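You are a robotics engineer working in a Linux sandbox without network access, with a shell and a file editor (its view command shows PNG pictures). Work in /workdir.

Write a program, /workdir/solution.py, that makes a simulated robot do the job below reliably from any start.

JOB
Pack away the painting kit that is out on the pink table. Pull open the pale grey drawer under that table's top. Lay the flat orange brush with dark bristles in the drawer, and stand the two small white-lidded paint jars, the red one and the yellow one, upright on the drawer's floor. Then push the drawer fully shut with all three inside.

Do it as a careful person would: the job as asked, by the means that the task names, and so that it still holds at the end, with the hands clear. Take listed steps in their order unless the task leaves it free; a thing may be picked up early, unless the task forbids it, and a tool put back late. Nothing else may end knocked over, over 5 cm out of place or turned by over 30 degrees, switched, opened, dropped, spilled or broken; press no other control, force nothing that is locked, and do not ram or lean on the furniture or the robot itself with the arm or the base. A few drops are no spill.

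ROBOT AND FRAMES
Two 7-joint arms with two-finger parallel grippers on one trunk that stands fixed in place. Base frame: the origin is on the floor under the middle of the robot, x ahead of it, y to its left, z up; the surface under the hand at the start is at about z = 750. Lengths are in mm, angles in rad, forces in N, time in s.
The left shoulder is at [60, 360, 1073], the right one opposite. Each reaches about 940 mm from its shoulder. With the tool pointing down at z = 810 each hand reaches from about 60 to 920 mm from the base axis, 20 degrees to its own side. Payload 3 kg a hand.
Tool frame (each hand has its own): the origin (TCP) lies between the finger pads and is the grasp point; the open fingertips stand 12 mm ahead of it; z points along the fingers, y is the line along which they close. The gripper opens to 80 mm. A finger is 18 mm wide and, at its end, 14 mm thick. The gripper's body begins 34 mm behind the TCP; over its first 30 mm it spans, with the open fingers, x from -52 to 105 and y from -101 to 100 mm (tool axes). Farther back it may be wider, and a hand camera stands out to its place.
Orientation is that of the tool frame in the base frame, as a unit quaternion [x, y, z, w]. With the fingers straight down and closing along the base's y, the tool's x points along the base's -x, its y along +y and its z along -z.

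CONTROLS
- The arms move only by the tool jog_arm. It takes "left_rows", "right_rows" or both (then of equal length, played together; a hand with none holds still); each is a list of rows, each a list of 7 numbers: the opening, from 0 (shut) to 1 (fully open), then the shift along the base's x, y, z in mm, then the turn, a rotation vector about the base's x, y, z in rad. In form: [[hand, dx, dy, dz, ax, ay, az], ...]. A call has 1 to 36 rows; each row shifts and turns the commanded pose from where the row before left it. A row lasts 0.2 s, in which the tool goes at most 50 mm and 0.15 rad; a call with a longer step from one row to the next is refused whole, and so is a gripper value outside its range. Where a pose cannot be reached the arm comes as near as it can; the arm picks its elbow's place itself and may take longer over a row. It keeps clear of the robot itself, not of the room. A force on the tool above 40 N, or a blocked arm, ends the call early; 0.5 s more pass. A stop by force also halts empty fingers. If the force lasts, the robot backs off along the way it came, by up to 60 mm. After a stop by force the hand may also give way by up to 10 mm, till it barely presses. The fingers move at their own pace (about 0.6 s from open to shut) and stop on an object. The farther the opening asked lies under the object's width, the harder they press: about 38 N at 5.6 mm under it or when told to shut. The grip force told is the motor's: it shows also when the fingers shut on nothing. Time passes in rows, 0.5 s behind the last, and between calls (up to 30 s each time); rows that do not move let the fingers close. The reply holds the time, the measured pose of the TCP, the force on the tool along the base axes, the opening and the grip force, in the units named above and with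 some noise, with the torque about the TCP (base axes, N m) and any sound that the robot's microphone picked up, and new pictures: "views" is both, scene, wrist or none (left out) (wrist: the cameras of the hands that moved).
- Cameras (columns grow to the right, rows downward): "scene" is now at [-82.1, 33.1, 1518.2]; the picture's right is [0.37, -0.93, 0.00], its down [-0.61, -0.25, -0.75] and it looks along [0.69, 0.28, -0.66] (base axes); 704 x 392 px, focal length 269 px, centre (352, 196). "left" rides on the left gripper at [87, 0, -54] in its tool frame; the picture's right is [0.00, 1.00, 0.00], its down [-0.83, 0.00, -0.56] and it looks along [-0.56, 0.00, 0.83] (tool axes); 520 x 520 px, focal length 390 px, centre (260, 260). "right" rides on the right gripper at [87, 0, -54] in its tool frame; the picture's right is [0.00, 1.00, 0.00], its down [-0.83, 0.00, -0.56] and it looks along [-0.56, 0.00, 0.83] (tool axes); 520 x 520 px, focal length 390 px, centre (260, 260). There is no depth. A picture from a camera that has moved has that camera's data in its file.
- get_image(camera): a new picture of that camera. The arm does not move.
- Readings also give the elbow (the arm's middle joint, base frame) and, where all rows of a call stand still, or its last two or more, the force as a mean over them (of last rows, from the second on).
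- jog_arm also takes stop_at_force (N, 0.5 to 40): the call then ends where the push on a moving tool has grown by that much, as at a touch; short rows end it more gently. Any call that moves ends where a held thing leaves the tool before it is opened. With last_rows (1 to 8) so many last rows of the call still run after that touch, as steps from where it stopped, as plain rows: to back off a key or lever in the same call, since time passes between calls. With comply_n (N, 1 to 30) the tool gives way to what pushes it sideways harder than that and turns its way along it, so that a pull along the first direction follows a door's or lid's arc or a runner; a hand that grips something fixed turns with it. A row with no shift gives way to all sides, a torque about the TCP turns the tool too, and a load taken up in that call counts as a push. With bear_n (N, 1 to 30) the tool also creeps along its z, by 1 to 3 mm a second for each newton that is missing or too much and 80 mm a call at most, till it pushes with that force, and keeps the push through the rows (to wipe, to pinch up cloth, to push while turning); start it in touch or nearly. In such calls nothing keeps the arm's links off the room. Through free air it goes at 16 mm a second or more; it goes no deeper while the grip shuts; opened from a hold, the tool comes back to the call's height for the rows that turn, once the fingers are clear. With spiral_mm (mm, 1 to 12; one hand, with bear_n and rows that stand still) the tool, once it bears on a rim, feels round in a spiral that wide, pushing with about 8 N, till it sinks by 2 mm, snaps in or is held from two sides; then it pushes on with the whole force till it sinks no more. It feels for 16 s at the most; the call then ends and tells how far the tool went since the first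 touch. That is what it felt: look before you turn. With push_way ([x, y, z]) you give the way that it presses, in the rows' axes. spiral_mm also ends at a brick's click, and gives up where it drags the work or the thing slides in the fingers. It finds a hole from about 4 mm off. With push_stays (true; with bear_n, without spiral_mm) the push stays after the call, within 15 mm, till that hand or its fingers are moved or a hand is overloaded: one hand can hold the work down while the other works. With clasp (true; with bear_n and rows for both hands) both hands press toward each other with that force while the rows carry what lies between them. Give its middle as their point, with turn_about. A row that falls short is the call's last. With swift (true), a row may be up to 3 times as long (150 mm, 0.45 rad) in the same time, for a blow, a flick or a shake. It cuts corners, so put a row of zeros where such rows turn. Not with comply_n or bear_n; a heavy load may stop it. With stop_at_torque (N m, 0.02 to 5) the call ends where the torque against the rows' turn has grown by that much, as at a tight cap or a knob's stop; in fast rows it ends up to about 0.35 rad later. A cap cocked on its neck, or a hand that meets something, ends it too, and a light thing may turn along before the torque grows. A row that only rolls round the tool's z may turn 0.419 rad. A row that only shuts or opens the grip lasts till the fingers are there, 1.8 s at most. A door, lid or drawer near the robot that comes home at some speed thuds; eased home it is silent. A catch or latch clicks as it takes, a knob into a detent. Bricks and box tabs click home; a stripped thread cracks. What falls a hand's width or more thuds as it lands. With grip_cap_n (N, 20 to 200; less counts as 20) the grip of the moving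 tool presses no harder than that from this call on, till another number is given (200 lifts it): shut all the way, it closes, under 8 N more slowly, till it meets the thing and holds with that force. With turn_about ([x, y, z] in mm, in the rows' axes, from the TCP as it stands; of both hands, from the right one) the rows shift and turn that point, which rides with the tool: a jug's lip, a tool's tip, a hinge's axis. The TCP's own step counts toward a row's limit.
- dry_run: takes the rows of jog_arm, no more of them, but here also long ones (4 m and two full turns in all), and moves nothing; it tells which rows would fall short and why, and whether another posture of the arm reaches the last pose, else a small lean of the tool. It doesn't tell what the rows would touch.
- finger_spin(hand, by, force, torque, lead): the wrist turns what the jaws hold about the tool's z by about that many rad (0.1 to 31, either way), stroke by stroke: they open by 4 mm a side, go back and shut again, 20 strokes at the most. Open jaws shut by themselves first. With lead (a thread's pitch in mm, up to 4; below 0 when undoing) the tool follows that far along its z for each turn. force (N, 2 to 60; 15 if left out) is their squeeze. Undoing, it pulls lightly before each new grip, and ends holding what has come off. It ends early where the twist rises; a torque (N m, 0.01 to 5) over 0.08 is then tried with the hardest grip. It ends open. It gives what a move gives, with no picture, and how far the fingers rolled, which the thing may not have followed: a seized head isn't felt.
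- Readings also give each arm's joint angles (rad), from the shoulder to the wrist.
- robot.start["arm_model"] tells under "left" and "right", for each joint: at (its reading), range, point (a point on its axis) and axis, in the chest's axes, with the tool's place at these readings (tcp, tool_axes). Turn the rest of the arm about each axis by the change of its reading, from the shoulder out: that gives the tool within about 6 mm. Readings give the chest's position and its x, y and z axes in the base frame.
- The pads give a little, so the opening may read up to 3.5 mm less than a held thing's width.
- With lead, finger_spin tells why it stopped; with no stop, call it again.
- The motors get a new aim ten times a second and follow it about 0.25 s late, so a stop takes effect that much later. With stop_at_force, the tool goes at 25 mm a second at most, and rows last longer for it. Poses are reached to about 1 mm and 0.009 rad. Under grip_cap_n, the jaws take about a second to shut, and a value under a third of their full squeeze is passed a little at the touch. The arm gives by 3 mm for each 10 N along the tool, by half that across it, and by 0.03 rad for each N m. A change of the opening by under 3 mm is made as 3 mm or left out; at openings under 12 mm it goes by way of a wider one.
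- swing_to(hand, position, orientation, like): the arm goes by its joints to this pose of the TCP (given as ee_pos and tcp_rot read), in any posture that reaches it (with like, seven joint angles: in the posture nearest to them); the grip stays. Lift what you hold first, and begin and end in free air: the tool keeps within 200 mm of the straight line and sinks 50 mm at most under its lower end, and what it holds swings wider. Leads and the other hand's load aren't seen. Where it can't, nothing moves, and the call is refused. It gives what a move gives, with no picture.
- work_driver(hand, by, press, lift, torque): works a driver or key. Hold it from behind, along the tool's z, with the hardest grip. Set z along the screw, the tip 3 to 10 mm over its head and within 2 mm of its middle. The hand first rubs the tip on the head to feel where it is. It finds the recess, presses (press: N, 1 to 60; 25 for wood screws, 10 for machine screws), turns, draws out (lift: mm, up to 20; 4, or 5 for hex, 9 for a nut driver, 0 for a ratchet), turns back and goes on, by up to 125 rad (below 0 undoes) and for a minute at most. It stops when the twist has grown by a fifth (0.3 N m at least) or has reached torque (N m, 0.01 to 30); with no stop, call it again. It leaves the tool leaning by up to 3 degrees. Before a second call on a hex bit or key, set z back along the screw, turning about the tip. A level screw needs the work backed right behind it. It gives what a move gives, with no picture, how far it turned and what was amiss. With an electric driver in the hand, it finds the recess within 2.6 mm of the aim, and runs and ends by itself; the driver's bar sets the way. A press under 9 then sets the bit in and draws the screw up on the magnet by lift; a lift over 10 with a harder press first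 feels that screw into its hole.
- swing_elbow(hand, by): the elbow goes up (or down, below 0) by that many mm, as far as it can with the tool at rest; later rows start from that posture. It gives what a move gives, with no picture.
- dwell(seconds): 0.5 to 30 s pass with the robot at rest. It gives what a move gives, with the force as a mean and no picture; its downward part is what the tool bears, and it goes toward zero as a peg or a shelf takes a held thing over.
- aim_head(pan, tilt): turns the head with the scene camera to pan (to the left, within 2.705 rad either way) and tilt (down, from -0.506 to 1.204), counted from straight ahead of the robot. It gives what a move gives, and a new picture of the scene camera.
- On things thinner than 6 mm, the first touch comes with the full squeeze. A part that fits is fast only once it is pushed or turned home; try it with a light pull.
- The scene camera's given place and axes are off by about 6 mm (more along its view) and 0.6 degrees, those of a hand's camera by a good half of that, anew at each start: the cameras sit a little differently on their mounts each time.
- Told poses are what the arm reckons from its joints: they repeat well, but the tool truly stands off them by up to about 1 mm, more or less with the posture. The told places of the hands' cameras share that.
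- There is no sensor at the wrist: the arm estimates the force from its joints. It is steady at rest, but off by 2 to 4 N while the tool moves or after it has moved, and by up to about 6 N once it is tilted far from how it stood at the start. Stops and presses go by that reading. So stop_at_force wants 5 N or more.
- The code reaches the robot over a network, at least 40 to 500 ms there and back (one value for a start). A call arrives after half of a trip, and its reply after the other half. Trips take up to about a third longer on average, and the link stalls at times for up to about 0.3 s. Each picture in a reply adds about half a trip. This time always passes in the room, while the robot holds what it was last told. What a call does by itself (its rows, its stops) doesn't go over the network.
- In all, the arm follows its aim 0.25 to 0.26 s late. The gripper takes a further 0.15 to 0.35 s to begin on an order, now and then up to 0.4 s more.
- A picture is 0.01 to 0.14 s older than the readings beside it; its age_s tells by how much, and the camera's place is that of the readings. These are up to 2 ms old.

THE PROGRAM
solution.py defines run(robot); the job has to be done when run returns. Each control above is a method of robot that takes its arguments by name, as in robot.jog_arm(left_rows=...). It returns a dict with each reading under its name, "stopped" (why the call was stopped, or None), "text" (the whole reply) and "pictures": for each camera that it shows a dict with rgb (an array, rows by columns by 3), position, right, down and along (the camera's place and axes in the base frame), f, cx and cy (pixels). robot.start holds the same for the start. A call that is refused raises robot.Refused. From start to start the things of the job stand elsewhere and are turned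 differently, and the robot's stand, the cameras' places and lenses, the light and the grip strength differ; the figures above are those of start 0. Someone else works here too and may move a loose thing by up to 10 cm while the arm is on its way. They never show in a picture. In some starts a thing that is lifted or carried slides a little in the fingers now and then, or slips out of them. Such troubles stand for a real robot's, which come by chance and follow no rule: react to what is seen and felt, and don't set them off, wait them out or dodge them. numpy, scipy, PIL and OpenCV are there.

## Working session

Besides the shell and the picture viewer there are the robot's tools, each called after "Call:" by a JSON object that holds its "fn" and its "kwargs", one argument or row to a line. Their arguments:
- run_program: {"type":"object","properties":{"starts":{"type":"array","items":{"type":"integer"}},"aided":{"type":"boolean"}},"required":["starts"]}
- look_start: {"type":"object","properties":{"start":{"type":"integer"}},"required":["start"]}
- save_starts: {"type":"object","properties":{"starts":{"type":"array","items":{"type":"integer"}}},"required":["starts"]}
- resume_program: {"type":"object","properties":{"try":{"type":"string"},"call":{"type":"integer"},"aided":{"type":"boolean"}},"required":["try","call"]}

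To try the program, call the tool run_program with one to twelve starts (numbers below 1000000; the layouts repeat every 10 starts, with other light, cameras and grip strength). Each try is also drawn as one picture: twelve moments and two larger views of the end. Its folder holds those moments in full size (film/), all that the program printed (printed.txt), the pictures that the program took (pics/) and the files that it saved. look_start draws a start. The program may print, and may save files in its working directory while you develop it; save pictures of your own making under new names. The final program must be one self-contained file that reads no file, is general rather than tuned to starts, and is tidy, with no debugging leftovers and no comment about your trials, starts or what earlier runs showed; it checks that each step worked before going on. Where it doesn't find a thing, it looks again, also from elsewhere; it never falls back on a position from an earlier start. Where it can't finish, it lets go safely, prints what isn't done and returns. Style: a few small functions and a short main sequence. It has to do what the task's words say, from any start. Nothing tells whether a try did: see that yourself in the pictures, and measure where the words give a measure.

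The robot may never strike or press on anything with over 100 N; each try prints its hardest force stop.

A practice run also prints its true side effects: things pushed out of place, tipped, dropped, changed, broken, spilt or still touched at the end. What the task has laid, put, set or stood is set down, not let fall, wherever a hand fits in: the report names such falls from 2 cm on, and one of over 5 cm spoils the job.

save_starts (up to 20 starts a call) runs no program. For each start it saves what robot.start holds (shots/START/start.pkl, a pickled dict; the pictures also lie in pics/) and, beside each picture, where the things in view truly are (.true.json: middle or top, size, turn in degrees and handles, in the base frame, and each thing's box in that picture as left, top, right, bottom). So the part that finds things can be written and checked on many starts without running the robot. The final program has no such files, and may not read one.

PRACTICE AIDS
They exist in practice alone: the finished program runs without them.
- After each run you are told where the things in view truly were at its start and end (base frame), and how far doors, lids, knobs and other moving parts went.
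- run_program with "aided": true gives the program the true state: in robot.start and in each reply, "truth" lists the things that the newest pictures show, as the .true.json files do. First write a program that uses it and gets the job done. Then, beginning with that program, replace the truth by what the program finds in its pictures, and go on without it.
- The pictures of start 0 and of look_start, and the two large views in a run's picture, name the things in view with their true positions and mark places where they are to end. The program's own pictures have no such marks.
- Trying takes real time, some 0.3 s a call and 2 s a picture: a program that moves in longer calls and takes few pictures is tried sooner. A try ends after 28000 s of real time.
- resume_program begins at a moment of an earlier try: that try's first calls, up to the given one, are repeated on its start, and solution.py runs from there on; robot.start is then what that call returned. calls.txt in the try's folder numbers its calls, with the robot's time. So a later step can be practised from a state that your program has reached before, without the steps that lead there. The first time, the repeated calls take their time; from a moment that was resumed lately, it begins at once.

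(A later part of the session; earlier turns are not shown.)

```bash
cd /workdir && cat core.py
```

```text
"""Pack the brush and the two paint jars into the drawer of the pink table.

Places are in the table's frame, in mm: the origin lies on the front edge of the top, above the
middle of the drawer; x runs into the table, y to the left and z up.
"""
from collections import namedtuple

import cv2
import numpy as np
from scipy.spatial.transform import Rotation

INWARD, LEFT, UP = np.eye(3)
LEVEL = INWARD + LEFT
NO_TILT = np.zeros(3)

# The furniture. An area is (x from, x to, y from, y to).
TOP_HEIGHT, TOP_THICKNESS = 750, 17
HANDLE, RIM, FLOOR = -38, -32, -87
DRAWER_WIDTH, DRAWER_TRAVEL, HANDLE_FRONT, AJAR = 195, 210, -2, 80
AREAS = {0: (0, 400, -900, 150), FLOOR: (-200, 10, -97, 97)}
CLUTTER = 335

# The hand: the corners of the shut pads in the tool's frame, and the reach with fingers down.
PAD_TIP, PAD_HEEL = np.array([8.0, 0.0, 9.6]), np.array([-8.0, 0.0, -6.4])
REACH = 795

# Where the hand looks from: its place, its yaw, and how far it raises the camera's gaze.
OVER_DRAWER, OVER_TABLE = (-140, 0, 130), (-60, -130, 235)
OUTLOOKS = [(OVER_TABLE, 0, 0.42), (OVER_TABLE, -0.7, 0.42), (OVER_TABLE, 0.5, 0.42), (OVER_DRAWER, 0, 0),
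            ((-210, 0, 100), 0, 0), ((-30, 0, 70), np.pi, 0), ((40, -260, 235), 0, 0.3), ((20, 0, 235), -0.5, 0.3)]

# A tint is log(red / green), log(green / blue) and log(green): the first two give hue and strength.
Colour = namedtuple("Colour", "hue strength darkest")
TABLE_TINT = np.float32([0.32, -0.04, 0])
PINK = Colour((-0.7, 0.38), (0.19, 0.52), 3.9)
WHITE = Colour((-4, 4), (0, 0.19), 4.3)
ORANGE = Colour((0.42, 1.0), (0.25, 3), 3)
RED = Colour((-0.35, 0.35), (0.54, 3), 2.5)
YELLOW = Colour((1.02, 1.5), (0.5, 3), 3)

Thing = namedtuple("Thing", "name colour width lid_radius")
BRUSH = Thing("the orange brush", ORANGE, 16, None)
KIT = BRUSH, Thing("the red jar", RED, 32, 16.8), Thing("the yellow jar", YELLOW, 36, 18.8)
JAR_HEIGHT, CARRY_HEIGHT = 40, 66

# Where a thing is: the spot under its grip, and the way to its head or lid if it lies.
Pose = namedtuple("Pose", "at way")


class Setback(Exception):
    """A step did not go as planned."""


def heading(angle):
    return np.stack([np.cos(angle), np.sin(angle), np.zeros_like(angle)], axis=-1)


def bearing(vector):
    return np.arctan2(vector[1], vector[0])


def wrap(angle, about, period=2 * np.pi):
    return about + (angle - about + period / 2) % period - period / 2


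def lean(way, by):
    """The tilt that swings the fingers from straight down toward a way."""
    return np.cross(heading(way), UP) * by


def attitude(yaw, tilt):
    """The tool's orientation; without tilt the fingers point down and the camera faces the yaw."""
    return Rotation.from_rotvec(tilt) * Rotation.from_rotvec(UP * yaw) * Rotation.from_quat([0, 1, 0, 0])


def grid(area, z, step=1.0):
    x, y = np.mgrid[area[0]:area[1] + step / 2:step, area[2]:area[3] + step / 2:step]
    return np.dstack([x, y, np.full_like(x, z)])


def around(point, by=12, step=0.5):
    return point + grid((-by, by, -by, by), 0, step)


def shows(tints, colour):
    hue, strength = np.arctan2(tints[..., 1], tints[..., 0]), np.hypot(tints[..., 1], tints[..., 0])
    return (hue == hue.clip(*colour.hue)) & (strength == strength.clip(*colour.strength)) & (tints[..., 2] > colour.darkest)


def blobs(mask, smallest, speck=5):
    """The patches of a mask without its specks, the largest first."""
    mask = cv2.morphologyEx(np.uint8(mask), cv2.MORPH_OPEN, np.ones((speck, speck), np.uint8))
    _, labels, stats, _ = cv2.connectedComponentsWithStats(mask)
    sizes = stats[1:, cv2.CC_STAT_AREA]
    return [labels == i + 1 for i in np.argsort(-sizes) if sizes[i] >= smallest]


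class Frame:
    """The table's frame in the robot's base frame."""

    def __init__(self):
        self.origin, self.turn = UP * TOP_HEIGHT, Rotation.identity()

    def local(self, point):
        return self.turn.inv().apply(point - self.origin)

    def base(self, point):
        return self.origin + self.turn.apply(point)

    def move(self, to, yaw=0.0):
        self.origin = self.base(to)
        self.turn = self.turn * Rotation.from_rotvec(UP * yaw)


class View:
    """A picture as tints, with its camera in the table's frame."""

    def __init__(self, picture, frame):
        self.eye = frame.local(np.array(picture["position"], float))
        self.axes = frame.turn.inv().apply([picture[axis] for axis in ("right", "down", "along")])
        self.f, self.centre = picture["f"], np.array([picture["cx"], picture["cy"]]) - 0.5
        r, g, b = cv2.split(np.log(cv2.GaussianBlur(np.float32(picture["rgb"]), (0, 0), 0.8) + 4))
        self.tints = cv2.merge([r - g, g - b, g])

    def rays(self, pixels):
        return np.c_[(pixels - self.centre) / self.f, np.ones(len(pixels))] @ self.axes

    def onto(self, rays, z):
        return self.eye + rays * (z - self.eye[2]) / rays[..., 2:]

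    def at(self, points):
        """The tints at a two-dimensional array of points; black outside the picture."""
        seen = (points - self.eye) @ self.axes.T
        pixels = self.centre + self.f * seen[..., :2] / np.maximum(seen[..., 2:], 1)
        return cv2.remap(self.tints, np.float32(pixels.clip(-9, 9999)), None, cv2.INTER_LINEAR)


def see_edge(view, slack):
    """The left end of the pink top's front edge as far as it shows, and the table's yaw."""
    top = np.uint8(sum(blobs(shows(view.tints, PINK), 1500), np.zeros(view.tints.shape[:2])))
    rows, columns = np.nonzero(top - cv2.erode(top, None))
    rays = view.rays(np.c_[columns, rows])
    outline = view.onto(rays[rays[:, 2] < -0.3], -TOP_THICKNESS)
    if len(outline) < 100:
        return None
    yaws = bearing(view.axes[2]) + np.linspace(-1.3, 1.3, 521)
    depths = (outline - view.eye) @ heading(yaws).T
    nearest = np.percentile(depths, 2, axis=0)
    on_edge = (abs(depths - nearest) < slack) & (nearest > 0)
    best = on_edge.sum(axis=0).argmax()
    edge = outline[on_edge[:, best]]
    if len(edge) < 80:
        return None
    middle = edge.mean(axis=0)
    yaw = wrap(bearing(np.linalg.svd(edge - middle, full_matrices=False)[2][0]) + np.pi / 2, yaws[best], np.pi)
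    left = heading(yaw + np.pi / 2)
    edge = outline[abs((outline - middle) @ heading(yaw)) < 3 * slack]
    return (middle + left * ((edge - middle) @ left).max()) * [1, 1, 0], yaw


def see_pads(view):
    """The rays to the tip and the heel of the shut finger pads."""
    shade = np.exp(view.tints[330:, 180:340, 2])
    dark, light = np.percentile(shade, [8, 60])
    for pads in blobs(shade < dark + 0.45 * (light - dark), 4000)[:1]:
        middle = int(np.nonzero(pads)[1].mean())
        strip = pads[:, max(middle - 15, 0):middle + 15]
        tip, height = np.median(strip.argmax(axis=0)), np.median(strip.sum(axis=0))
        columns = np.nonzero(pads[int(tip) + 5:int(tip) + 45])[1]
        if 0.69 < len(columns) / 40 / height < 0.78:
            return view.rays(np.array([[columns.mean(), tip], [columns.mean(), tip + height]]) + [180, 329.5])
    return None


def see_handle(view, x, y):
    """The middle of the drawer's handle, a pale bar somewhere near x and y."""
    points = grid((x - 50, x + 50, y - 200, y + 200), HANDLE + 3)
    tints = view.at(points)
    light = cv2.blur(tints[..., 2], (5, 3))
    ridge = light - np.maximum(np.roll(light, 7, axis=0), np.roll(light, -7, axis=0))
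    bar = cv2.blur(np.float32(ridge.clip(0, 0.4) * shows(tints, WHITE)), (151, 3), borderType=cv2.BORDER_CONSTANT)
    row = np.nonzero(bar.max(axis=1) >= 0.8 * bar.max())[0][0]
    bar[row + 6:] = 0
    return points[bar >= 0.9 * bar.max()].mean(axis=0) if bar.max() > 0.15 else None


def see_rims(view):
    """The y of the middle between the side walls of the open drawer."""
    points = grid((-170, -90, -135, 135), RIM)
    steps = np.gradient(np.median(view.at(points)[..., 2], axis=0))
    fit = cv2.blur(steps[:-DRAWER_WIDTH] - steps[DRAWER_WIDTH:], (1, 3))
    return points[0, fit.argmax(), 1] + DRAWER_WIDTH / 2


def see_brush(view, level):
    """The brush by its orange handle, which widens toward the bristles."""
    points = grid(AREAS[level], level + 5)
    for blob in blobs(shows(view.at(points), ORANGE), 600):
        middle = points[blob].mean(axis=0)
        axes = np.linalg.svd(points[blob] - middle, full_matrices=False)[2]
        along, across, _ = axes @ (points[blob] - middle).T
        sense = np.sign(along @ across ** 4)
        axis = sense * axes[0]
        at = middle + axis * ((sense * along).min() + 58) - UP * 5
        if 82 < np.ptp(along) < 120 and np.ptp(across) < 40 and (at[0] > 0) == (level == 0):
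            return Pose(at, bearing(axis))
    return None


def see_lid(view, jar, spots):
    """A jar that stands on one of many spots, by the round top of its white lid."""
    centres = spots.reshape(-1, 1, 3) + UP * JAR_HEIGHT
    ring = heading(np.linspace(0, 2 * np.pi, 36, endpoint=False))
    sight = view.eye - centres.mean(axis=(0, 1))
    blur = np.clip(sight @ sight / sight[2] / view.f / 0.8, 1, 3.5)
    inside, inner, outer = (view.at(centres + ring * (jar.lid_radius + off * blur)) for off in (-4, -1.5, 1))
    step, slope = np.linalg.norm(outer - inner, axis=-1), np.linalg.norm(inner - inside, axis=-1)
    score = (step / (step + 3 * slope + 0.02) * shows(inner, WHITE)).mean(axis=1)
    return Pose(centres[score.argmax(), 0] - UP * JAR_HEIGHT, None) if score.max() > 0.5 else None


def see_lying(view, jar, near):
    """A jar that lies near a spot, by its paint and the bright band of its lid."""
    spots, axes = around(near, 21, 1.75).reshape(-1, 3), heading(np.linspace(0, 2 * np.pi, 48, endpoint=False))
    sides = np.cross(axes, view.eye - near - UP * jar.lid_radius)
    sides /= np.linalg.norm(sides, axis=1, keepdims=True)
    arcs = np.stack([np.cross(sides, axes) * np.cos(turn) + sides * np.sin(turn) for turn in np.linspace(-1.1, 1.1, 6)], 1)
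    spots, axes, arcs = spots.repeat(len(axes), 0), np.tile(axes, (len(spots), 1)), np.tile(arcs, (len(spots), 1, 1))
    foot, shoulder, neck, lid, beyond = (
        view.at((spots + UP * jar.lid_radius + axes * along)[:, None] + arcs * (jar.lid_radius + wider))
        for along, wider in ((-14, -2), (0, -2), (7, -2), (15, 0), (23, 0)))
    paint = shows(np.hstack([foot, shoulder]), jar.colour).mean(axis=1)
    band = (shows(lid, WHITE) * ((lid - np.maximum(neck, beyond))[..., 2] / 0.25).clip(0, 1)).mean(axis=1)
    fit = band * (paint + 0.3)
    best = fit >= 0.95 * fit.max()
    return Pose(spots[best].mean(axis=0), bearing(axes[best].mean(axis=0))) if fit.max() > 0.45 else None


def see_jar(view, jar, level):
    """A jar by its paint, with its lid on top or else beside it."""
    points = grid(AREAS[level], level + 14)
    for blob in blobs(shows(view.at(points), jar.colour), 150):
        paint = points[blob].mean(axis=0) - UP * 14
        foot = paint + heading(bearing(paint - view.eye)) * 13
        pose = see_lid(view, jar, around(foot))
        if not pose and paint[0] < CLUTTER and view.at(around(foot + UP * JAR_HEIGHT, 20))[..., 2].all():
            pose = see_lying(view, jar, paint)
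        if pose and (pose.at[0] > 0) == (level == 0):
            return pose
    return None


def see(view, thing):
    """A thing on the table or in the open drawer."""
    poses = (see_brush(view, level) if thing is BRUSH else see_jar(view, thing, level) for level in AREAS)
    return next(filter(None, poses), None)


def see_room(view, arm, near):
    """A spot on bare table, well within an arm's reach and not far from a place."""
    points = grid((0, CLUTTER, -500, 150), 0, 5)
    bare = cv2.medianBlur(np.uint8(shows(view.at(points), PINK)), 5)
    room = 5 * cv2.distanceTransform(bare, cv2.DIST_L2, 5)
    usable = (arm.distance(points) < 735) & (points[..., 0] >= 70) & (room > 45)
    if not usable.any():
        raise Setback("there is no room on the table")
    worth = room.clip(0, 110) - 0.2 * np.linalg.norm(points - near, axis=-1)
    return points[usable][worth[usable].argmax()]


class Arm:
    """One arm with its gripper and camera, moved in the table's frame."""

    def __init__(self, robot, side, frame):
        self.robot, self.side, self.frame = robot, side, frame
        self.sign = 1 if side == "left" else -1
        self.reading, self.opening = robot.start, 80
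        self.camera_shift = self.colour_cast = self.taken_from = None

    @property
    def at(self):
        return self.frame.local(np.array(self.reading[self.side + "_ee_pos"]))

    @property
    def rotation(self):
        return self.frame.turn.inv() * Rotation.from_quat(self.reading[self.side + "_tcp_rot"])

    @property
    def width(self):
        return self.reading[self.side + "_width"]

    def outward(self, point):
        return (point - self.frame.local(np.array([60, 360 * self.sign, 0]))) * LEVEL

    def distance(self, point):
        return np.linalg.norm(self.outward(point), axis=-1)

    def posture(self):
        """The tool's yaw, counted within the wrist's range, and its tilt."""
        fingers = self.rotation.apply(UP)
        tilt = lean(bearing(fingers), np.arctan2(np.hypot(*fingers[:2]), -fingers[2]))
        yaw = bearing((Rotation.from_rotvec(-tilt) * self.rotation).apply(-INWARD))
        return wrap(yaw, bearing(self.outward(self.at)) - 0.8 * self.sign), tilt

    def move(self, to=None, yaw=None, tilt=None, opening=None, step=35, **options):
        """Go straight to a pose; what is left out stays. Returns why it was stopped, if it was."""
        yaw_now, tilt_now = self.posture()
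        yaw, tilt = yaw_now if yaw is None else yaw, tilt_now if tilt is None else tilt
        shift = np.zeros(3) if to is None else to - self.at
        self.opening = self.opening if opening is None else opening
        turn = abs(yaw - yaw_now) + np.linalg.norm(tilt - tilt_now)
        count = int(max(np.linalg.norm(shift) / step, turn / 0.14)) + 1
        path = [self.frame.turn * attitude(yaw_now + part * (yaw - yaw_now), tilt_now + part * (tilt - tilt_now))
                for part in np.linspace(0, 1, count + 1)]
        rows = [np.r_[self.opening / 80, self.frame.turn.apply(shift) / count, (b * a.inv()).as_rotvec()].tolist()
                for a, b in zip(path, path[1:])]
        for first in range(0, count, 36):
            self.reading = self.robot.jog_arm(**{self.side + "_rows": rows[first:first + 36]}, **options)
            if self.reading["stopped"]:
                break
        return self.reading["stopped"]

    def go(self, to, *pose, **options):
        """A move that has to get there."""
        stopped = self.move(to, *pose, **options)
        if stopped or np.linalg.norm(self.at - to) > 8:
            raise Setback(stopped or f"the {self.side} hand fell short")

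    def swing(self, to, yaw, tilt):
        """Go through free air by the joints, which keeps the elbow on top in wide turns."""
        out = self.outward(to)
        upright = [-self.sign * bearing(self.frame.turn.apply(out)), 0, 0, 1.8, 0, 0.8, self.sign * (yaw - bearing(out))]
< truncated lines 334-339 >
...ng["stopped"]:
            raise Setback(self.reading["stopped"])

    def feel(self, expected, force=9):
        """Creep on to a touch at about the expected place; one that comes early is tried again."""
        beyond = expected + 8 * (expected - self.at) / np.linalg.norm(expected - self.at)
        for _ in range(4):
            before = self.at
            self.move(beyond, step=2, stop_at_force=force)
            if np.linalg.norm(self.at - beyond) < 12 or np.linalg.norm(self.at - before) < 2:
                break
        return np.linalg.norm(self.at - beyond) > 2.5

    def picture(self):
        return View(self.robot.get_image(camera=self.side)["pictures"][self.side], self.frame)

    def look(self):
        """The hand camera's corrected view, without the fingers."""
        view = self.picture()
        view.eye += self.rotation.apply(self.camera_shift)
        view.tints -= self.colour_cast
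        view.tints[350:, abs(np.arange(520) - 260) >= 1.9 * self.width] = 0
        return view

    def look_from(self, point, yaw=0, raised=0):
        self.swing(point, wrap(yaw, bearing(self.outward(point)) - 0.8 * self.sign), lean(yaw, raised))
        return self.look()

    def calibrate(self):
        """Learn the camera's true place from the shut pads, and its colour cast from the table."""
        for y in (0, -50, -100, -150):
            self.swing([0, y, 90], 0, NO_TILT)
            self.move(opening=0)
            view = self.picture()
            rays, pink = see_pads(view), view.tints[shows(view.tints, PINK)]
            if rays is not None and len(pink) > 20000:
                depth = np.linalg.lstsq(np.c_[rays[0], -rays[1]], self.rotation.apply(PAD_TIP - PAD_HEEL), rcond=None)[0][0]
                self.camera_shift = PAD_TIP + self.rotation.inv().apply(self.at - depth * rays[0] - view.eye)
                self.colour_cast = (np.median(pink, axis=0) - TABLE_TINT) * LEVEL
                return
        raise Setback(f"the {self.side} camera does not see its fingers")

    def let_go(self):
        """Put what is held back where it came from, and rise clear."""
        if self.taken_from and self.width > 9:
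            grip, yaw, tilt = self.taken_from
            self.move(self.at * LEVEL + UP * CARRY_HEIGHT)
            self.move(grip * LEVEL + UP * CARRY_HEIGHT, yaw, tilt, step=20)
            self.feel(grip)
        self.withdraw()

    def withdraw(self):
        """Open a little and rise clear."""
        self.taken_from, tilt = None, self.posture()[1]
        if self.opening == 0 and self.width > 3:
            self.move(opening=self.width + 19)
        if np.linalg.norm(tilt) > 1.2:
            self.move(self.at - 22 * self.rotation.apply(UP))
            self.move(self.at + 60 * UP, tilt=tilt * 0.65)
        self.move(self.at * LEVEL + UP * max(self.at[2], 100))
        if np.linalg.norm(tilt) > 0.1:
            self.move(tilt=NO_TILT)

    def park(self):
        aside = self.frame.local(np.array([400, 500 * self.sign, 1030]))
        self.move(aside, bearing(self.outward(aside)), NO_TILT)


class Arms:
    """Both arms, of which one works while the other is parked."""

    def __init__(self, robot):
        self.robot, self.frame = robot, Frame()
        self.left, self.right = Arm(robot, "left", self.frame), Arm(robot, "right", self.frame)
        self.busy = self.right

    def take(self, arm):
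        if arm is not self.busy:
            self.busy.park()
            self.busy = arm
        if arm.camera_shift is None:
            arm.calibrate()
        return arm

    def take_for(self, point):
        nearest = min(self.left, self.right, key=lambda arm: arm.distance(point))
        return self.take(self.busy if self.busy.distance(point) < 750 else nearest)


def find_table(arms):
    """Lay the frame on the table's front edge, near its left end."""
    arms.left.park()
    arms.right.park()
    for pan in (0, -0.6, 0.6, -1.2, 1.2):
        edge = see_edge(View(arms.robot.aim_head(pan=pan, tilt=0.8)["pictures"]["scene"], arms.frame), 6)
        if edge:
            arms.frame.move(*edge)
            arms.frame.move(-170 * LEFT)
            return
    raise Setback("the pink table is not in sight")


def centre_on_handle(arms, y):
    """Look down on the table's edge; if the handle shows, lay the frame there."""
    view = arms.take(arms.right).look_from([0, y, 90])
    edge, handle = see_edge(view, 2), see_handle(view, 0, y)
    if edge is None or handle is None:
        return False
    end, yaw = edge
    left = heading(yaw + np.pi / 2)
    arms.frame.move(end + left * ((handle - end) @ left), yaw)
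    return True


def find_drawer(arms):
    """Go along the table's edge till the handle shows, then look again from right above it."""
    if not (any(centre_on_handle(arms, y) for y in (0, -150, -300, 120)) and centre_on_handle(arms, 0)):
        raise Setback("the drawer is not in sight")


def drawer_out(arm, *guesses):
    """How far the drawer stands out, seen from above where its handle may be."""
    for guess in guesses:
        handle = see_handle(arm.look_from([-guess, 0, 90]), -guess, 0)
        if handle is not None:
            return HANDLE_FRONT - handle[0]
    raise Setback("the drawer's handle is not in sight")


def pull_handle(arm, out):
    """Pinch the handle from the front and pull the drawer ajar."""
    bar, tilt = np.array([HANDLE_FRONT - out, 0, HANDLE]), lean(0, np.pi / 2 + 0.25)
    ahead = attitude(np.pi / 2, tilt).apply(UP)
    arm.go([-100, 0, 90], np.pi / 2, NO_TILT)
    arm.go([-80 - out / 2, 0, 0], tilt=lean(0, 1.5))
    arm.go(bar - 30 * ahead, np.pi / 2, tilt, 20)
    arm.feel(bar - 5 * ahead)
    arm.move(opening=0)
    if not 3 < arm.width < 9:
        raise Setback("the handle is not between the fingers")
    arm.move(arm.at - (AJAR - out) * INWARD, step=10, comply_n=5)
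    arm.withdraw()


def pull_front(arm, out):
    """Reach in behind the drawer's front and draw it out to its stop."""
    arm.go([32 - out, 0, 30], 0, NO_TILT, 0)
    arm.go([32 - out, 0, -30], step=8, stop_at_force=12)
    arm.go([-172, 0, -30], step=12)
    arm.feel([-186, 0, -30], 12)
    arm.go(arm.at + 10 * INWARD)
    arm.withdraw()


def open_drawer(arms):
    arm = arms.take(arms.right)
    out = drawer_out(arm, 0, AJAR, 150, DRAWER_TRAVEL)
    if out < AJAR - 12:
        pull_handle(arm, out)
        out = drawer_out(arm, AJAR, 0)
    if AJAR - 12 <= out < DRAWER_TRAVEL - 10:
        pull_front(arm, out)
        out = drawer_out(arm, DRAWER_TRAVEL, 150, AJAR)
    if out < DRAWER_TRAVEL - 10:
        raise Setback("the drawer has not come out far enough")
    arms.frame.move(LEFT * see_rims(arm.look_from(OVER_DRAWER)))


def clear_of(packed, spots, by):
    """Those of the spots that are so far from the packed jars."""
    spots = spots.reshape(-1, 3)
    for pose in packed.values():
        if pose.way is None:
            spots = spots[np.linalg.norm(spots - pose.at, axis=1) > by]
    return spots


def search(arms, thing, packed):
    """Look over the table and into the drawer till a thing shows; gives its pose and that view.

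    A jar that stands in the drawer hides its paint, so there a lid too many counts as the jar.
    """
    for point, yaw, raised in OUTLOOKS:
        view = arms.take_for(point).look_from(point, yaw, raised)
        pose = see(view, thing)
        if not pose and thing is not BRUSH and point == OVER_DRAWER:
            pose = see_lid(view, thing, clear_of(packed, grid((-180, -10, -78, 78), FLOOR), 28))
        if pose:
            return pose, view
    raise Setback(f"{thing.name} is not in sight")


def reaching(arm, point):
    """The outward tilt that the hand needs to get to a point."""
    beyond = arm.distance(point) - REACH
    return lean(bearing(arm.outward(point)), min(0.3 + max(beyond - 35, 0) / 170, 0.75) if beyond > 0 else 0)


def grasp_for(arm, pose):
    """The hand's yaw and tilt for a thing. A tilted hand has its camera on top if it can."""
    out, tilt = bearing(arm.outward(pose.at)), reaching(arm, pose.at)
    if pose.way is not None:
        return wrap(pose.way, out - 0.4 * arm.sign, np.pi), tilt * min(1, 0.45 / (np.linalg.norm(tilt) + 1e-9))
    if pose.at[2] < -1:
        return 0, NO_TILT
    return out - np.pi * arm.sign if tilt.any() else out, tilt


def track(view, thing, pose):
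    """A thing's pose, seen anew from close by. The old one holds while its spot is not bare."""
    if thing is BRUSH:
        seen = see(view, thing)
    else:
        seen = see_lid(view, thing, around(pose.at)) if pose.way is None else see_lying(view, thing, pose.at)
    if np.linalg.norm(seen.at - pose.at) > 30 if seen else shows(view.at(pose.at[None, None]), PINK).all():
        raise Setback(f"{thing.name} is no longer where it was")
    return seen or pose


def pick_up(arm, thing, pose, yaw, tilt):
    """Come down on a thing, looking at it on the way, grip it and lift it."""
    back = -attitude(yaw, tilt).apply(UP)
    height = UP * (12 if thing is BRUSH else 19.5 if tilt.any() else 21.5)
    arm.swing(pose.at + height + back * 200, yaw, tilt)
    for distance in (110, 45):
        arm.go(pose.at + height + back * distance, yaw, tilt, thing.width + (20 if pose.at[2] < -1 else 30))
        pose = track(arm.look(), thing, pose)
        yaw = yaw if pose.way is None else wrap(pose.way, yaw, np.pi)
    arm.go(pose.at + height + back * (10 if thing is BRUSH else 0), yaw, tilt, step=8, stop_at_force=12)
    if thing is BRUSH:
        arm.feel(pose.at + height)
        arm.go(arm.at + UP * 1.5)
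    arm.move(opening=0)
    arm.taken_from = arm.at, yaw, tilt
    carry(arm, thing, arm.at * LEVEL + UP * CARRY_HEIGHT)


def carry(arm, thing, to, *pose, **options):
    """Move with a thing in the hand, and make sure that it is still there."""
    arm.go(to, *pose, step=20, **options)
    if abs(arm.width - thing.width) > 7:
        raise Setback(f"{thing.name} is not in the hand")


def set_down(arm, thing, spot, *pose):
    carry(arm, thing, spot * LEVEL + UP * CARRY_HEIGHT, *pose)
    carry(arm, thing, spot + UP * (28 if thing is BRUSH else 42), stop_at_force=12)
    if not arm.feel(spot + UP * (13 if thing is BRUSH else 21)):
        raise Setback(f"{thing.name} met nothing to rest on")
    arm.withdraw()


def stand_up(arm, jar, pose, spot):
    """Lay a fallen jar crosswise to the arm, then take it from the lid's side and tip it up."""
    yaw, tilt = grasp_for(arm, pose)
    pick_up(arm, jar, pose, yaw, tilt)
    base_way = bearing(arm.outward(spot)) - np.pi / 2 * arm.sign
    turn = wrap(base_way + np.pi - pose.way, bearing(arm.outward(spot)) - 0.8 * arm.sign - yaw)
    set_down(arm, jar, spot, yaw + turn, Rotation.from_rotvec(UP * turn).apply(tilt))
    pick_up(arm, jar, Pose(spot, base_way + np.pi), base_way, lean(base_way, 0.45))
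    set_down(arm, jar, spot, None, lean(arm.posture()[0], -0.85))


def drag_nearer(arm, pose):
    """Put the shut fingers on a brush that is too far off to be gripped, and slide it nearer."""
    out = bearing(arm.outward(pose.at))
    arm.go(pose.at + UP * CARRY_HEIGHT, out - np.pi * arm.sign, reaching(arm, pose.at + 20 * heading(out)), 0)
    arm.feel(pose.at + UP * 20)
    arm.move(arm.at - heading(out) * (arm.distance(pose.at) - 750), step=8)
    arm.withdraw()


def jar_spot(packed):
    """The spot in the drawer that is farthest from the brush and leaves the other jar alone."""
    spots = grid((-152, -74, -36, 36), FLOOR, 6).reshape(-1, 3)
    room = np.zeros(len(spots))
    for pose in packed.values():
        if pose.way is None:
            room -= 999 * (abs(spots - pose.at)[:, 0] < 55)
        else:
            room += abs((spots - pose.at) @ heading(pose.way + np.pi / 2))
    return spots[room.argmax()]


def pack(arms, thing, packed):
    """Bring a thing into the drawer; first, if need be, nearer or onto its base."""
    for _ in range(4):
        pose, view = search(arms, thing, packed)
        if thing is BRUSH and pose.at[2] < -1:
            return pose
        arm = arms.take_for(pose.at)
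        if thing is not BRUSH and pose.way is not None:
            stand_up(arm, thing, pose, see_room(view, arm, pose.at))
        elif arm.distance(pose.at) <= REACH:
            goal = Pose(np.array([-100, 0, FLOOR]), -np.pi / 4 * arm.sign) if thing is BRUSH else Pose(jar_spot(packed), None)
            pick_up(arm, thing, pose, *grasp_for(arm, pose))
            carry(arm, thing, [35, 60 * arm.sign, CARRY_HEIGHT], goal.way or 0)
            set_down(arm, thing, goal.at)
            return goal
        elif thing is BRUSH:
            drag_nearer(arm, pose)
        else:
            spot = see_room(view, arm, pose.at)
            pick_up(arm, thing, pose, *grasp_for(arm, pose))
            set_down(arm, thing, spot)
    raise Setback(f"{thing.name} cannot be got hold of")


def still_packed(arms, packed):
    """Those of the packed things that a look into the drawer confirms."""
    view = arms.busy.look_from(OVER_DRAWER)
    seen = {thing: see_brush(view, FLOOR) if thing is BRUSH else see_lid(view, thing, around(pose.at)) for thing, pose in packed.items()}
    return {thing: pose for thing, pose in seen.items() if pose}


def fill_drawer(arms):
    packed = {}
    for _ in range(2 * len(KIT)):
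        thing = next(thing for thing in KIT if thing not in packed)
        packed[thing] = persist(pack, arms, thing, packed)
        packed = still_packed(arms, packed)
        if len(packed) == len(KIT):
            return
    raise Setback(f"{thing.name} does not stay in its place")


def shut_drawer(arms):
    """Push the drawer home by its handle, with shut fingers."""
    arm = arms.take(arms.right)
    out = drawer_out(arm, DRAWER_TRAVEL, 150, AJAR, 0)
    for force in (12, 20, 30):
        arm.go([-38 - out, 0, 30], 0, lean(0, 0.6), 0)
        arm.go([-38 - out, 0, -40], step=15)
        arm.move([-32, 0, -40], step=10)
        arm.feel([-11, 0, -40], force)
        arm.go(arm.at - 30 * INWARD)
        arm.withdraw()
        out = drawer_out(arm, 0, AJAR, 150)
        if out < 2:
            return
    raise Setback("the drawer does not go home")


def persist(step, arms, *arguments, tries=5):
    """Do a step; after a setback, let go and try it again."""
    for tries_left in reversed(range(tries)):
        try:
            return step(arms, *arguments)
        except (Setback, arms.robot.Refused) as setback:
            print("Setback:", setback)
            arms.busy.let_go()
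            if not tries_left:
                raise Setback(setback) from None


def run(robot):
    arms = Arms(robot)
    steps = [(find_table, 1), (find_drawer, 2), (open_drawer, 4), (fill_drawer, 1), (shut_drawer, 2)]
    try:
        while steps:
            persist(steps[0][0], arms, tries=steps[0][1])
            steps.pop(0)
    except Setback:
        print("Not done:", ", ".join(step.__name__.replace("_", " ") for step, _ in steps))
    arms.busy.park()
```

```bash
cd /workdir && cat inj.py f1.py mk.sh tail.py sm.sh tr.sh; ls; ls runs* | tail -20
```

```text
# ---- dev fault injection: chosen by the table's place and the brush's place ----
_go = Arm.go
_held = [None]; _count = {}
_pu = pick_up
def pick_up(arm, thing, *a):
    _count[thing.name] = _count.get(thing.name, 0) + 1
    _held[0] = None; _pu(arm, thing, *a); _held[0] = thing
def _drop(arm):
    _log('INJECT drop'); _held[0] = None
    arm.move(opening=arm.width + 25); arm.move(arm.at + UP * 30); arm.move(opening=0); arm.move(arm.at - UP * 30)
_fired = set()
def _g(s, to, *a, **k):
    th = _held[0]
    for n, (name, cond, prep) in enumerate(FAULTS):
        if th and n not in _fired and name in th.name and cond(s, np.array(to, float)):
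            _fired.add(n); prep(s); _drop(s)
    return _go(s, to, *a, **k)
Arm.go = _g
FAULTS = [('red', lambda s, to: to[0] == 35, lambda s: s.move(s.at * LEVEL + UP * 45, tilt=lean(s.posture()[0], -0.8))),
          ('yellow', lambda s, to: to[2] < -30, lambda s: s.move(s.at * LEVEL + UP * -5))]
cat core.py tail.py $1 > solution.py; python3 -c "import solution"; rm -f trace.txt


# ---- dev tracing ----
import functools, pickle
_f = open('trace.txt', 'w'); _depth = [0]; _robot = [None]
np.set_printoptions(precision=1, suppress=True)
def _s(x):
    if isinstance(x, Thing): return x.name[4:7]
    if isinstance(x, Pose): return f'P({x.at} {x.way if x.way is None else round(float(x.way), 2)})'
    if isinstance(x, Arm): return x.side[0].upper()
    if isinstance(x, (View, Arms, Frame)): return '.'
    if isinstance(x, dict): return '{' + ' '.join(_s(k) + ':' + _s(v) for k, v in x.items()) + '}'
    if isinstance(x, (tuple, list)): return '(' + ' '.join(map(_s, x)) + ')'
    if isinstance(x, float): return f'{x:.2f}'
    if isinstance(x, np.ndarray) and x.ndim > 1: return '~' + str(x.reshape(-1, 3).mean(0))
    return str(x)[:60]
def _log(*a):
    _f.write(' ' * _depth[0] + ' '.join(map(str, a)) + '\n'); _f.flush()
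def _wrap(name, quiet):
    fn = globals()[name]
    @functools.wraps(fn)
    def w(*a, **k):
        if not quiet: _log('>' + name, _s(a))
        _depth[0] += 1
        try: r = fn(*a, **k)
        except Setback as e:
            _depth[0] -= 1; _log('!' + name, e); raise
        _depth[0] -= 1
        if quiet or r is not None: _log('=' + name, _s(a) if quiet else '', _s(r))
        return r
    globals()[name] = w
for _n in 'see track see_edge see_handle see_rims see_lid see_room drawer_out still_packed'.split(): _wrap(_n, True)
for _n in 'find_table find_drawer open_drawer pull_handle pull_front search pick_up set_down stand_up drag_nearer pack shut_drawer'.split(): _wrap(_n, False)
_move = Arm.move
def _m(s, to=None, *a, **k):
    r = _move(s, to, *a, **k); R = s.reading; h = s.side
    _log(f"t={R['t']} {h[0]} at={s.at} err={'' if to is None else s.at - to} F={R[h + '_wrist_force']} w={s.width} q={np.round(R[h + '_joint angles'], 2).tolist()} ez={R[h + '_elbow'][2]:.0f}",
         (r or '')[12:75], [l for l in R['text'].split('\n') if 'sound' in l or 'short' in l] or '')
    return r
Arm.move = _m
_run = run
_views = []
_pic = Arm.picture
def _pc(s):
    v = _pic(s); _views.append((s.width, v.eye + (0 if s.camera_shift is None else s.rotation.apply(s.camera_shift)), v.axes, s.colour_cast, s.frame.origin, s.frame.turn.as_rotvec()[2])); _log('pic', len(_views) - 1); return v
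Arm.picture = _pc
def run(robot):
    try: _run(robot)
    finally: pickle.dump(_views, open('views.pkl', 'wb'))
_park = Arm.park
def _p(s):
    _park(s); _log('frame', s.frame.origin, round(np.degrees(s.frame.turn.as_rotvec()[2]), 2), 'cam', s.camera_shift, None if s.colour_cast is None else s.colour_cast * 100)
Arm.park = _p
_swing = Arm.swing
def _sw(s, to, *a):
    _swing(s, to, *a); R = s.reading; h = s.side
    _log(f"t={R['t']} {h[0]} SWING at={s.at} err={s.at - to} w={s.width} q={np.round(R[h + '_joint angles'], 2).tolist()} ez={R[h + '_elbow'][2]:.0f}", R.get('stopped') or '')
Arm.swing = _sw
#!/bin/sh
# summary of runs with the given prefix
for d in runs/$1*; do echo "== $d $(grep -c . $d/trace.txt) lines; minq6 $(grep -oE 'q=\[[^]]*\]' $d/trace.txt | awk -F', ' '{if(m==""||$6<m)m=$6; a=$3<0?-$3:$3; if(a>x)x=a} END{print m, "max|q3|", x}') min ez $(grep -oE 'ez=[0-9]+' $d/trace.txt | cut -c4- | sort -n | head -1)"; grep -nE '^ *(!|>stand_up|>drag)|sound|short' $d/trace.txt | sed -E 's/ q=\[[^]]*\]//; s/ +/ /g' | cut -c1-170; grep '=still_packed' $d/trace.txt | tail -1 | sed -E 's/.*\}\) //; s/ +/ /g'; grep '=drawer_out' $d/trace.txt | awk '{printf "%s ", $NF} END{print ""}'; done
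#!/bin/sh
# short trace: tr.sh run [from] [to]
sed -E 's/ q=\[[^]]*\]//; s/ err=(\[[^]]*\])?//; s/ +/ /g; s/ez=[0-9]+//; s/ow [0-9]+ \((left|right) hand\): /STOP /' runs/$1/trace.txt | cut -c1-130 | sed -n "${2:-1},${3:-999}p"
aided1.py
aided2.py
core.py
core_v013.py
core_v014.py
crop.py
ev1.py
ev2.py
ev3.py
ev4.py
ev5.py
ev5b.py
ev6.py
f1.py
geo.py
inj.py
kin.py
lib0.py
lib1.py
logs.py
mk.sh
mont.py
pics
runs
rv.py
shots
sl.py
sm.sh
solution.py
st1.py
st10.py
st2.py
st3.py
st4.py
st5.py
st6.py
st7.py
st8.py
st9.py
start0
summ.py
t1.py
tail.py
tr.sh
v
vm.py
x.py
011_start0
011_start2
012_start0
012_start2
013_start21
013_start23
013_start24
013_start25
013_start26
013_start27
013_start28
013_start29
014_start21
014_start25
014_start28
014_start30
014_start32
014_start33
015_start32
015_start37
```

```bash
cd /workdir && sed -i 's/if fit.max() > 0.45 else None/if fit.max() > 0.33 else None/' core.py && sed -n 326,342p core.py && cat inj.py f1.py > x.py && sh mk.sh x.py
```

```text
        if stopped or np.linalg.norm(self.at - to) > 8:
            raise Setback(stopped or f"the {self.side} hand fell short")

    def swing(self, to, yaw, tilt):
        """Go through free air by the joints, which keeps the elbow on top in wide turns."""
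        out = self.outward(to)
        upright = [-self.sign * bearing(self.frame.turn.apply(out)), 0, 0, 1.8, 0, 0.8, self.sign * (yaw - bearing(out))]
        try:
            self.reading = self.robot.swing_to(hand=self.side, position=self.frame.base(to).tolist(), like=upright,
                                               orientation=(self.frame.turn * attitude(yaw, tilt)).as_quat().tolist())
        except self.robot.Refused:
            self.move(to, yaw, tilt)
        if self.reading["stopped"]:
            raise Setback(self.reading["stopped"])

    def feel(self, expected, force=9):
        """Creep on to a touch at about the expected place; one that comes early is tried again."""
```

Call:
{"fn": "run_program", "kwargs": {
  "starts": [32,37]
}}

```text
start 32: the program ran to its end; ended at 351 s after 197 calls; force stops 0; side effects: jar i tipped; picture: runs/016_start32/film.png
truly, at the start (base frame, mm): pink table drawer middle [682.0, -346.0, 675.0], slid to 0.0 (shut 0.0, open 210.0); orange flat brush middle [439.0, -494.0, 753.0], turned -165.0 degrees; red paint jar middle [573.0, -601.0, 768.0], turned -135.0 degrees; yellow paint jar middle [665.0, -481.0, 768.0], turned -135.0 degrees; red paint jar lid middle [573.0, -601.0, 784.0], turned -135.0 degrees; yellow paint jar lid middle [665.0, -481.0, 784.0], turned -135.0 degrees; boxed eraser middle [460.0, -686.0, 762.0], turned -135.0 degrees; candle tin middle [740.0, -50.0, 763.0], turned -135.0 degrees; steel tweezers middle [750.0, -124.0, 754.0], turned -44.0 degrees; tweezers leaf middle [746.0, -109.0, 755.0], turned to -0.0 degrees (shut 6.0, open 0.0); curled wax shaving middle [768.0, -164.0, 751.0], turned -87.0 degrees; candle tin middle [796.0, -105.0,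 763.0], turned -135.0 degrees; curled wax shaving middle [782.0, -176.0, 751.0], turned -47.0 degrees; candle tin middle [793.0, -15.0, 763.0], turned -135.0 degrees
truly, at the end (base frame, mm): pink table drawer middle [533.0, -198.0, 675.0], slid to 210.0 (shut 0.0, open 210.0); orange flat brush middle [487.0, -168.0, 667.0], turned 180.0 degrees; floor of the pink table drawer top [514.0, -179.0, 663.0], turned -135.0 degrees; red paint jar middle [489.0, -106.0, 682.0], turned 169.0 degrees; yellow paint jar middle [451.0, -213.0, 683.0], turned -45.0 degrees; boxed eraser middle [460.0, -686.0, 762.0], turned -135.0 degrees; toy frog middle [640.0, -777.0, 814.0], turned -149.0 degrees; toy mouse middle [680.0, -745.0, 803.0], turned -149.0 degrees; toy duck middle [706.0, -723.0, 792.0], turned -143.0 degrees
truly, parts that move: pink table drawer slides from 0 (shut) to 210 (open) mm: 0 at the start, 0 to 210 on the way, 210 at the end; tweezers leaf turns from 6 (shut) to 0 (open) degrees: -0 at the start, -0 to -0 on the way, -0 at the end; bright pink case lid turns from 0 (shut) to 170 (open) degrees: 0 at the start, 0 to 0 on the way, 0 at the end; clear craft case lid turns from 0 (shut) to 170 (open) degrees: -0 at the start, -0 to -0 on the way, -0 at the end; pale pink case lid turns from 0 (shut) to 170 (open) degrees: 0 at the start, 0 to 0 on the way, 0 at the end; upper organiser drawer slides from 0 (shut) to 62 (open) mm: 0 at the start, 0 to 0 on the way, 0 at the end; lower organiser drawer slides from 0 (shut) to 62 (open) mm: 0 at the start, 0 to 0 on the way, 0 at the end
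Setback: the red jar is not in the hand
Setback: the red jar is no longer where it was
Setback: the yellow jar is not in the hand
Setback: there is no room on the table
Setback: there is no room on the table
Setback: there is no room on the table
Setback: there is no room on the table
Setback: there is no room on the table
Not done: fill drawer, shut drawer

start 37: the program ran to its end; ended at 368 s after 254 calls; force stops 0; side effects: jar i was dropped, not set down; yellow paint jar was let fall 6 cm into its place; picture: runs/016_start37/film.png
truly, at the start (base frame, mm): pink table drawer middle [727.0, 137.0, 675.0], slid to 0.0 (shut 0.0, open 210.0); orange flat brush middle [698.0, -50.0, 753.0], turned -27.0 degrees; red paint jar middle [830.0, -120.0, 768.0], turned -90.0 degrees; yellow paint jar middle [810.0, 30.0, 768.0], turned -90.0 degrees; candle tin middle [559.0, 388.0, 763.0], turned -90.0 degrees; steel tweezers middle [618.0, 342.0, 754.0], turned 1.0 degrees; tweezers leaf middle [605.0, 350.0, 755.0], turned to -0.0 degrees (shut 6.0, open 0.0); candle tin middle [572.0, 450.0, 763.0], turned -90.0 degrees; candle tin middle [637.0, 389.0, 763.0], turned -90.0 degrees; curled wax shaving middle [653.0, 317.0, 751.0], turned -67.0 degrees; curled wax shaving middle [659.0, 326.0, 751.0], turned -42.0 degrees; candle tin middle [639.0, 450.0, 763.0], turned -90.0 degrees; curled wax shaving middle [666.0, 317.0, 751.0], turned 55.0 degrees; candle tin middle [555.0, 511.0, 763.0], turned -90.0 degrees; curled wax shaving middle [677.0, 329.0, 751.0], turned -2.0 degrees; curled wax shaving middle [678.0, 365.0, 751.0], turned 53.0 degrees
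truly, at the end (base frame, mm): pink table drawer middle [517.0, 137.0, 675.0], slid to 209.3 (shut 0.0, open 210.0); orange flat brush middle [447.0, 107.0, 667.0], turned 44.0 degrees; floor of the pink table drawer top [491.0, 137.0, 663.0], turned -90.0 degrees; yellow paint jar middle [496.0, 81.0, 682.0], turned -64.0 degrees; candle tin middle [555.0, 511.0, 763.0], turned -90.0 degrees; candle tin middle [559.0, 572.0, 763.0], turned -90.0 degrees; candle tin middle [572.0, 450.0, 763.0], turned -90.0 degrees; candle tin middle [559.0, 388.0, 763.0], turned -90.0 degrees; candle tin middle [575.0, 638.0, 763.0], turned -90.0 degrees; candle tin middle [643.0, 511.0, 763.0], turned -90.0 degrees; candle tin middle [639.0, 450.0, 763.0], turned -90.0 degrees; candle tin middle [640.0, 572.0, 763.0], turned -90.0 degrees; candle tin middle [637.0, 389.0, 763.0], turned -90.0 degrees; steel tweezers middle [618.0, 342.0, 754.0], turned 1.0 degrees; candle tin middle [637.0, 633.0, 763.0], turned -90.0 degrees; hot plate dial middle [575.0, 729.0, 778.0], turned to 0.0 degrees (shut 0.0, open 243.0)
truly, parts that move: pink table drawer slides from 0 (shut) to 210 (open) mm: 0 at the start, 0 to 210 on the way, 209.3 at the end; tweezers leaf turns from 6 (shut) to 0 (open) degrees: -0 at the start, -0 to -0 on the way, -0 at the end; clear craft case lid turns from 0 (shut) to 170 (open) degrees: -0 at the start, -0 to -0 on the way, -0 at the end; bright pink case lid turns from 0 (shut) to 170 (open) degrees: 0 at the start, 0 to 0 on the way, 0 at the end; pale pink case lid turns from 0 (shut) to 170 (open) degrees: 0 at the start, 0 to 0 on the way, 0 at the end; hot plate dial turns from 0 (shut) to 243 (open) degrees: 0 at the start, 0 to 0 on the way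, 0 at the end
Setback: the red jar is not in the hand
Setback: stopped in row 3 (right hand): the held thing left the tool; the commanded pose is now the measured one
Setback: stopped in row 3 (left hand): the force on the tool changed by as much as was asked; the commanded pose now lies on the row's line, as far along as the tool got
Setback: stopped in row 2 (left hand): the force on the tool changed by as much as was asked; the commanded pose now lies on the row's line, as far along as the tool got
Setback: stopped in row 2 (left hand): the force on the tool changed by as much as was asked; the commanded pose now lies on the row's line, as far along as the tool got
Setback: stopped in row 2 (left hand): the force on the tool changed by as much as was asked; the commanded pose now lies on the row's line, as far along as the tool got
Setback: stopped in row 2 (left hand): the force on the tool changed by as much as was asked; the commanded pose now lies on the row's line, as far along as the tool got
Setback: stopped in row 2 (left hand): the force on the tool changed by as much as was asked; the commanded pose now lies on the row's line, as far along as the tool got
Not done: fill drawer, shut drawer
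```

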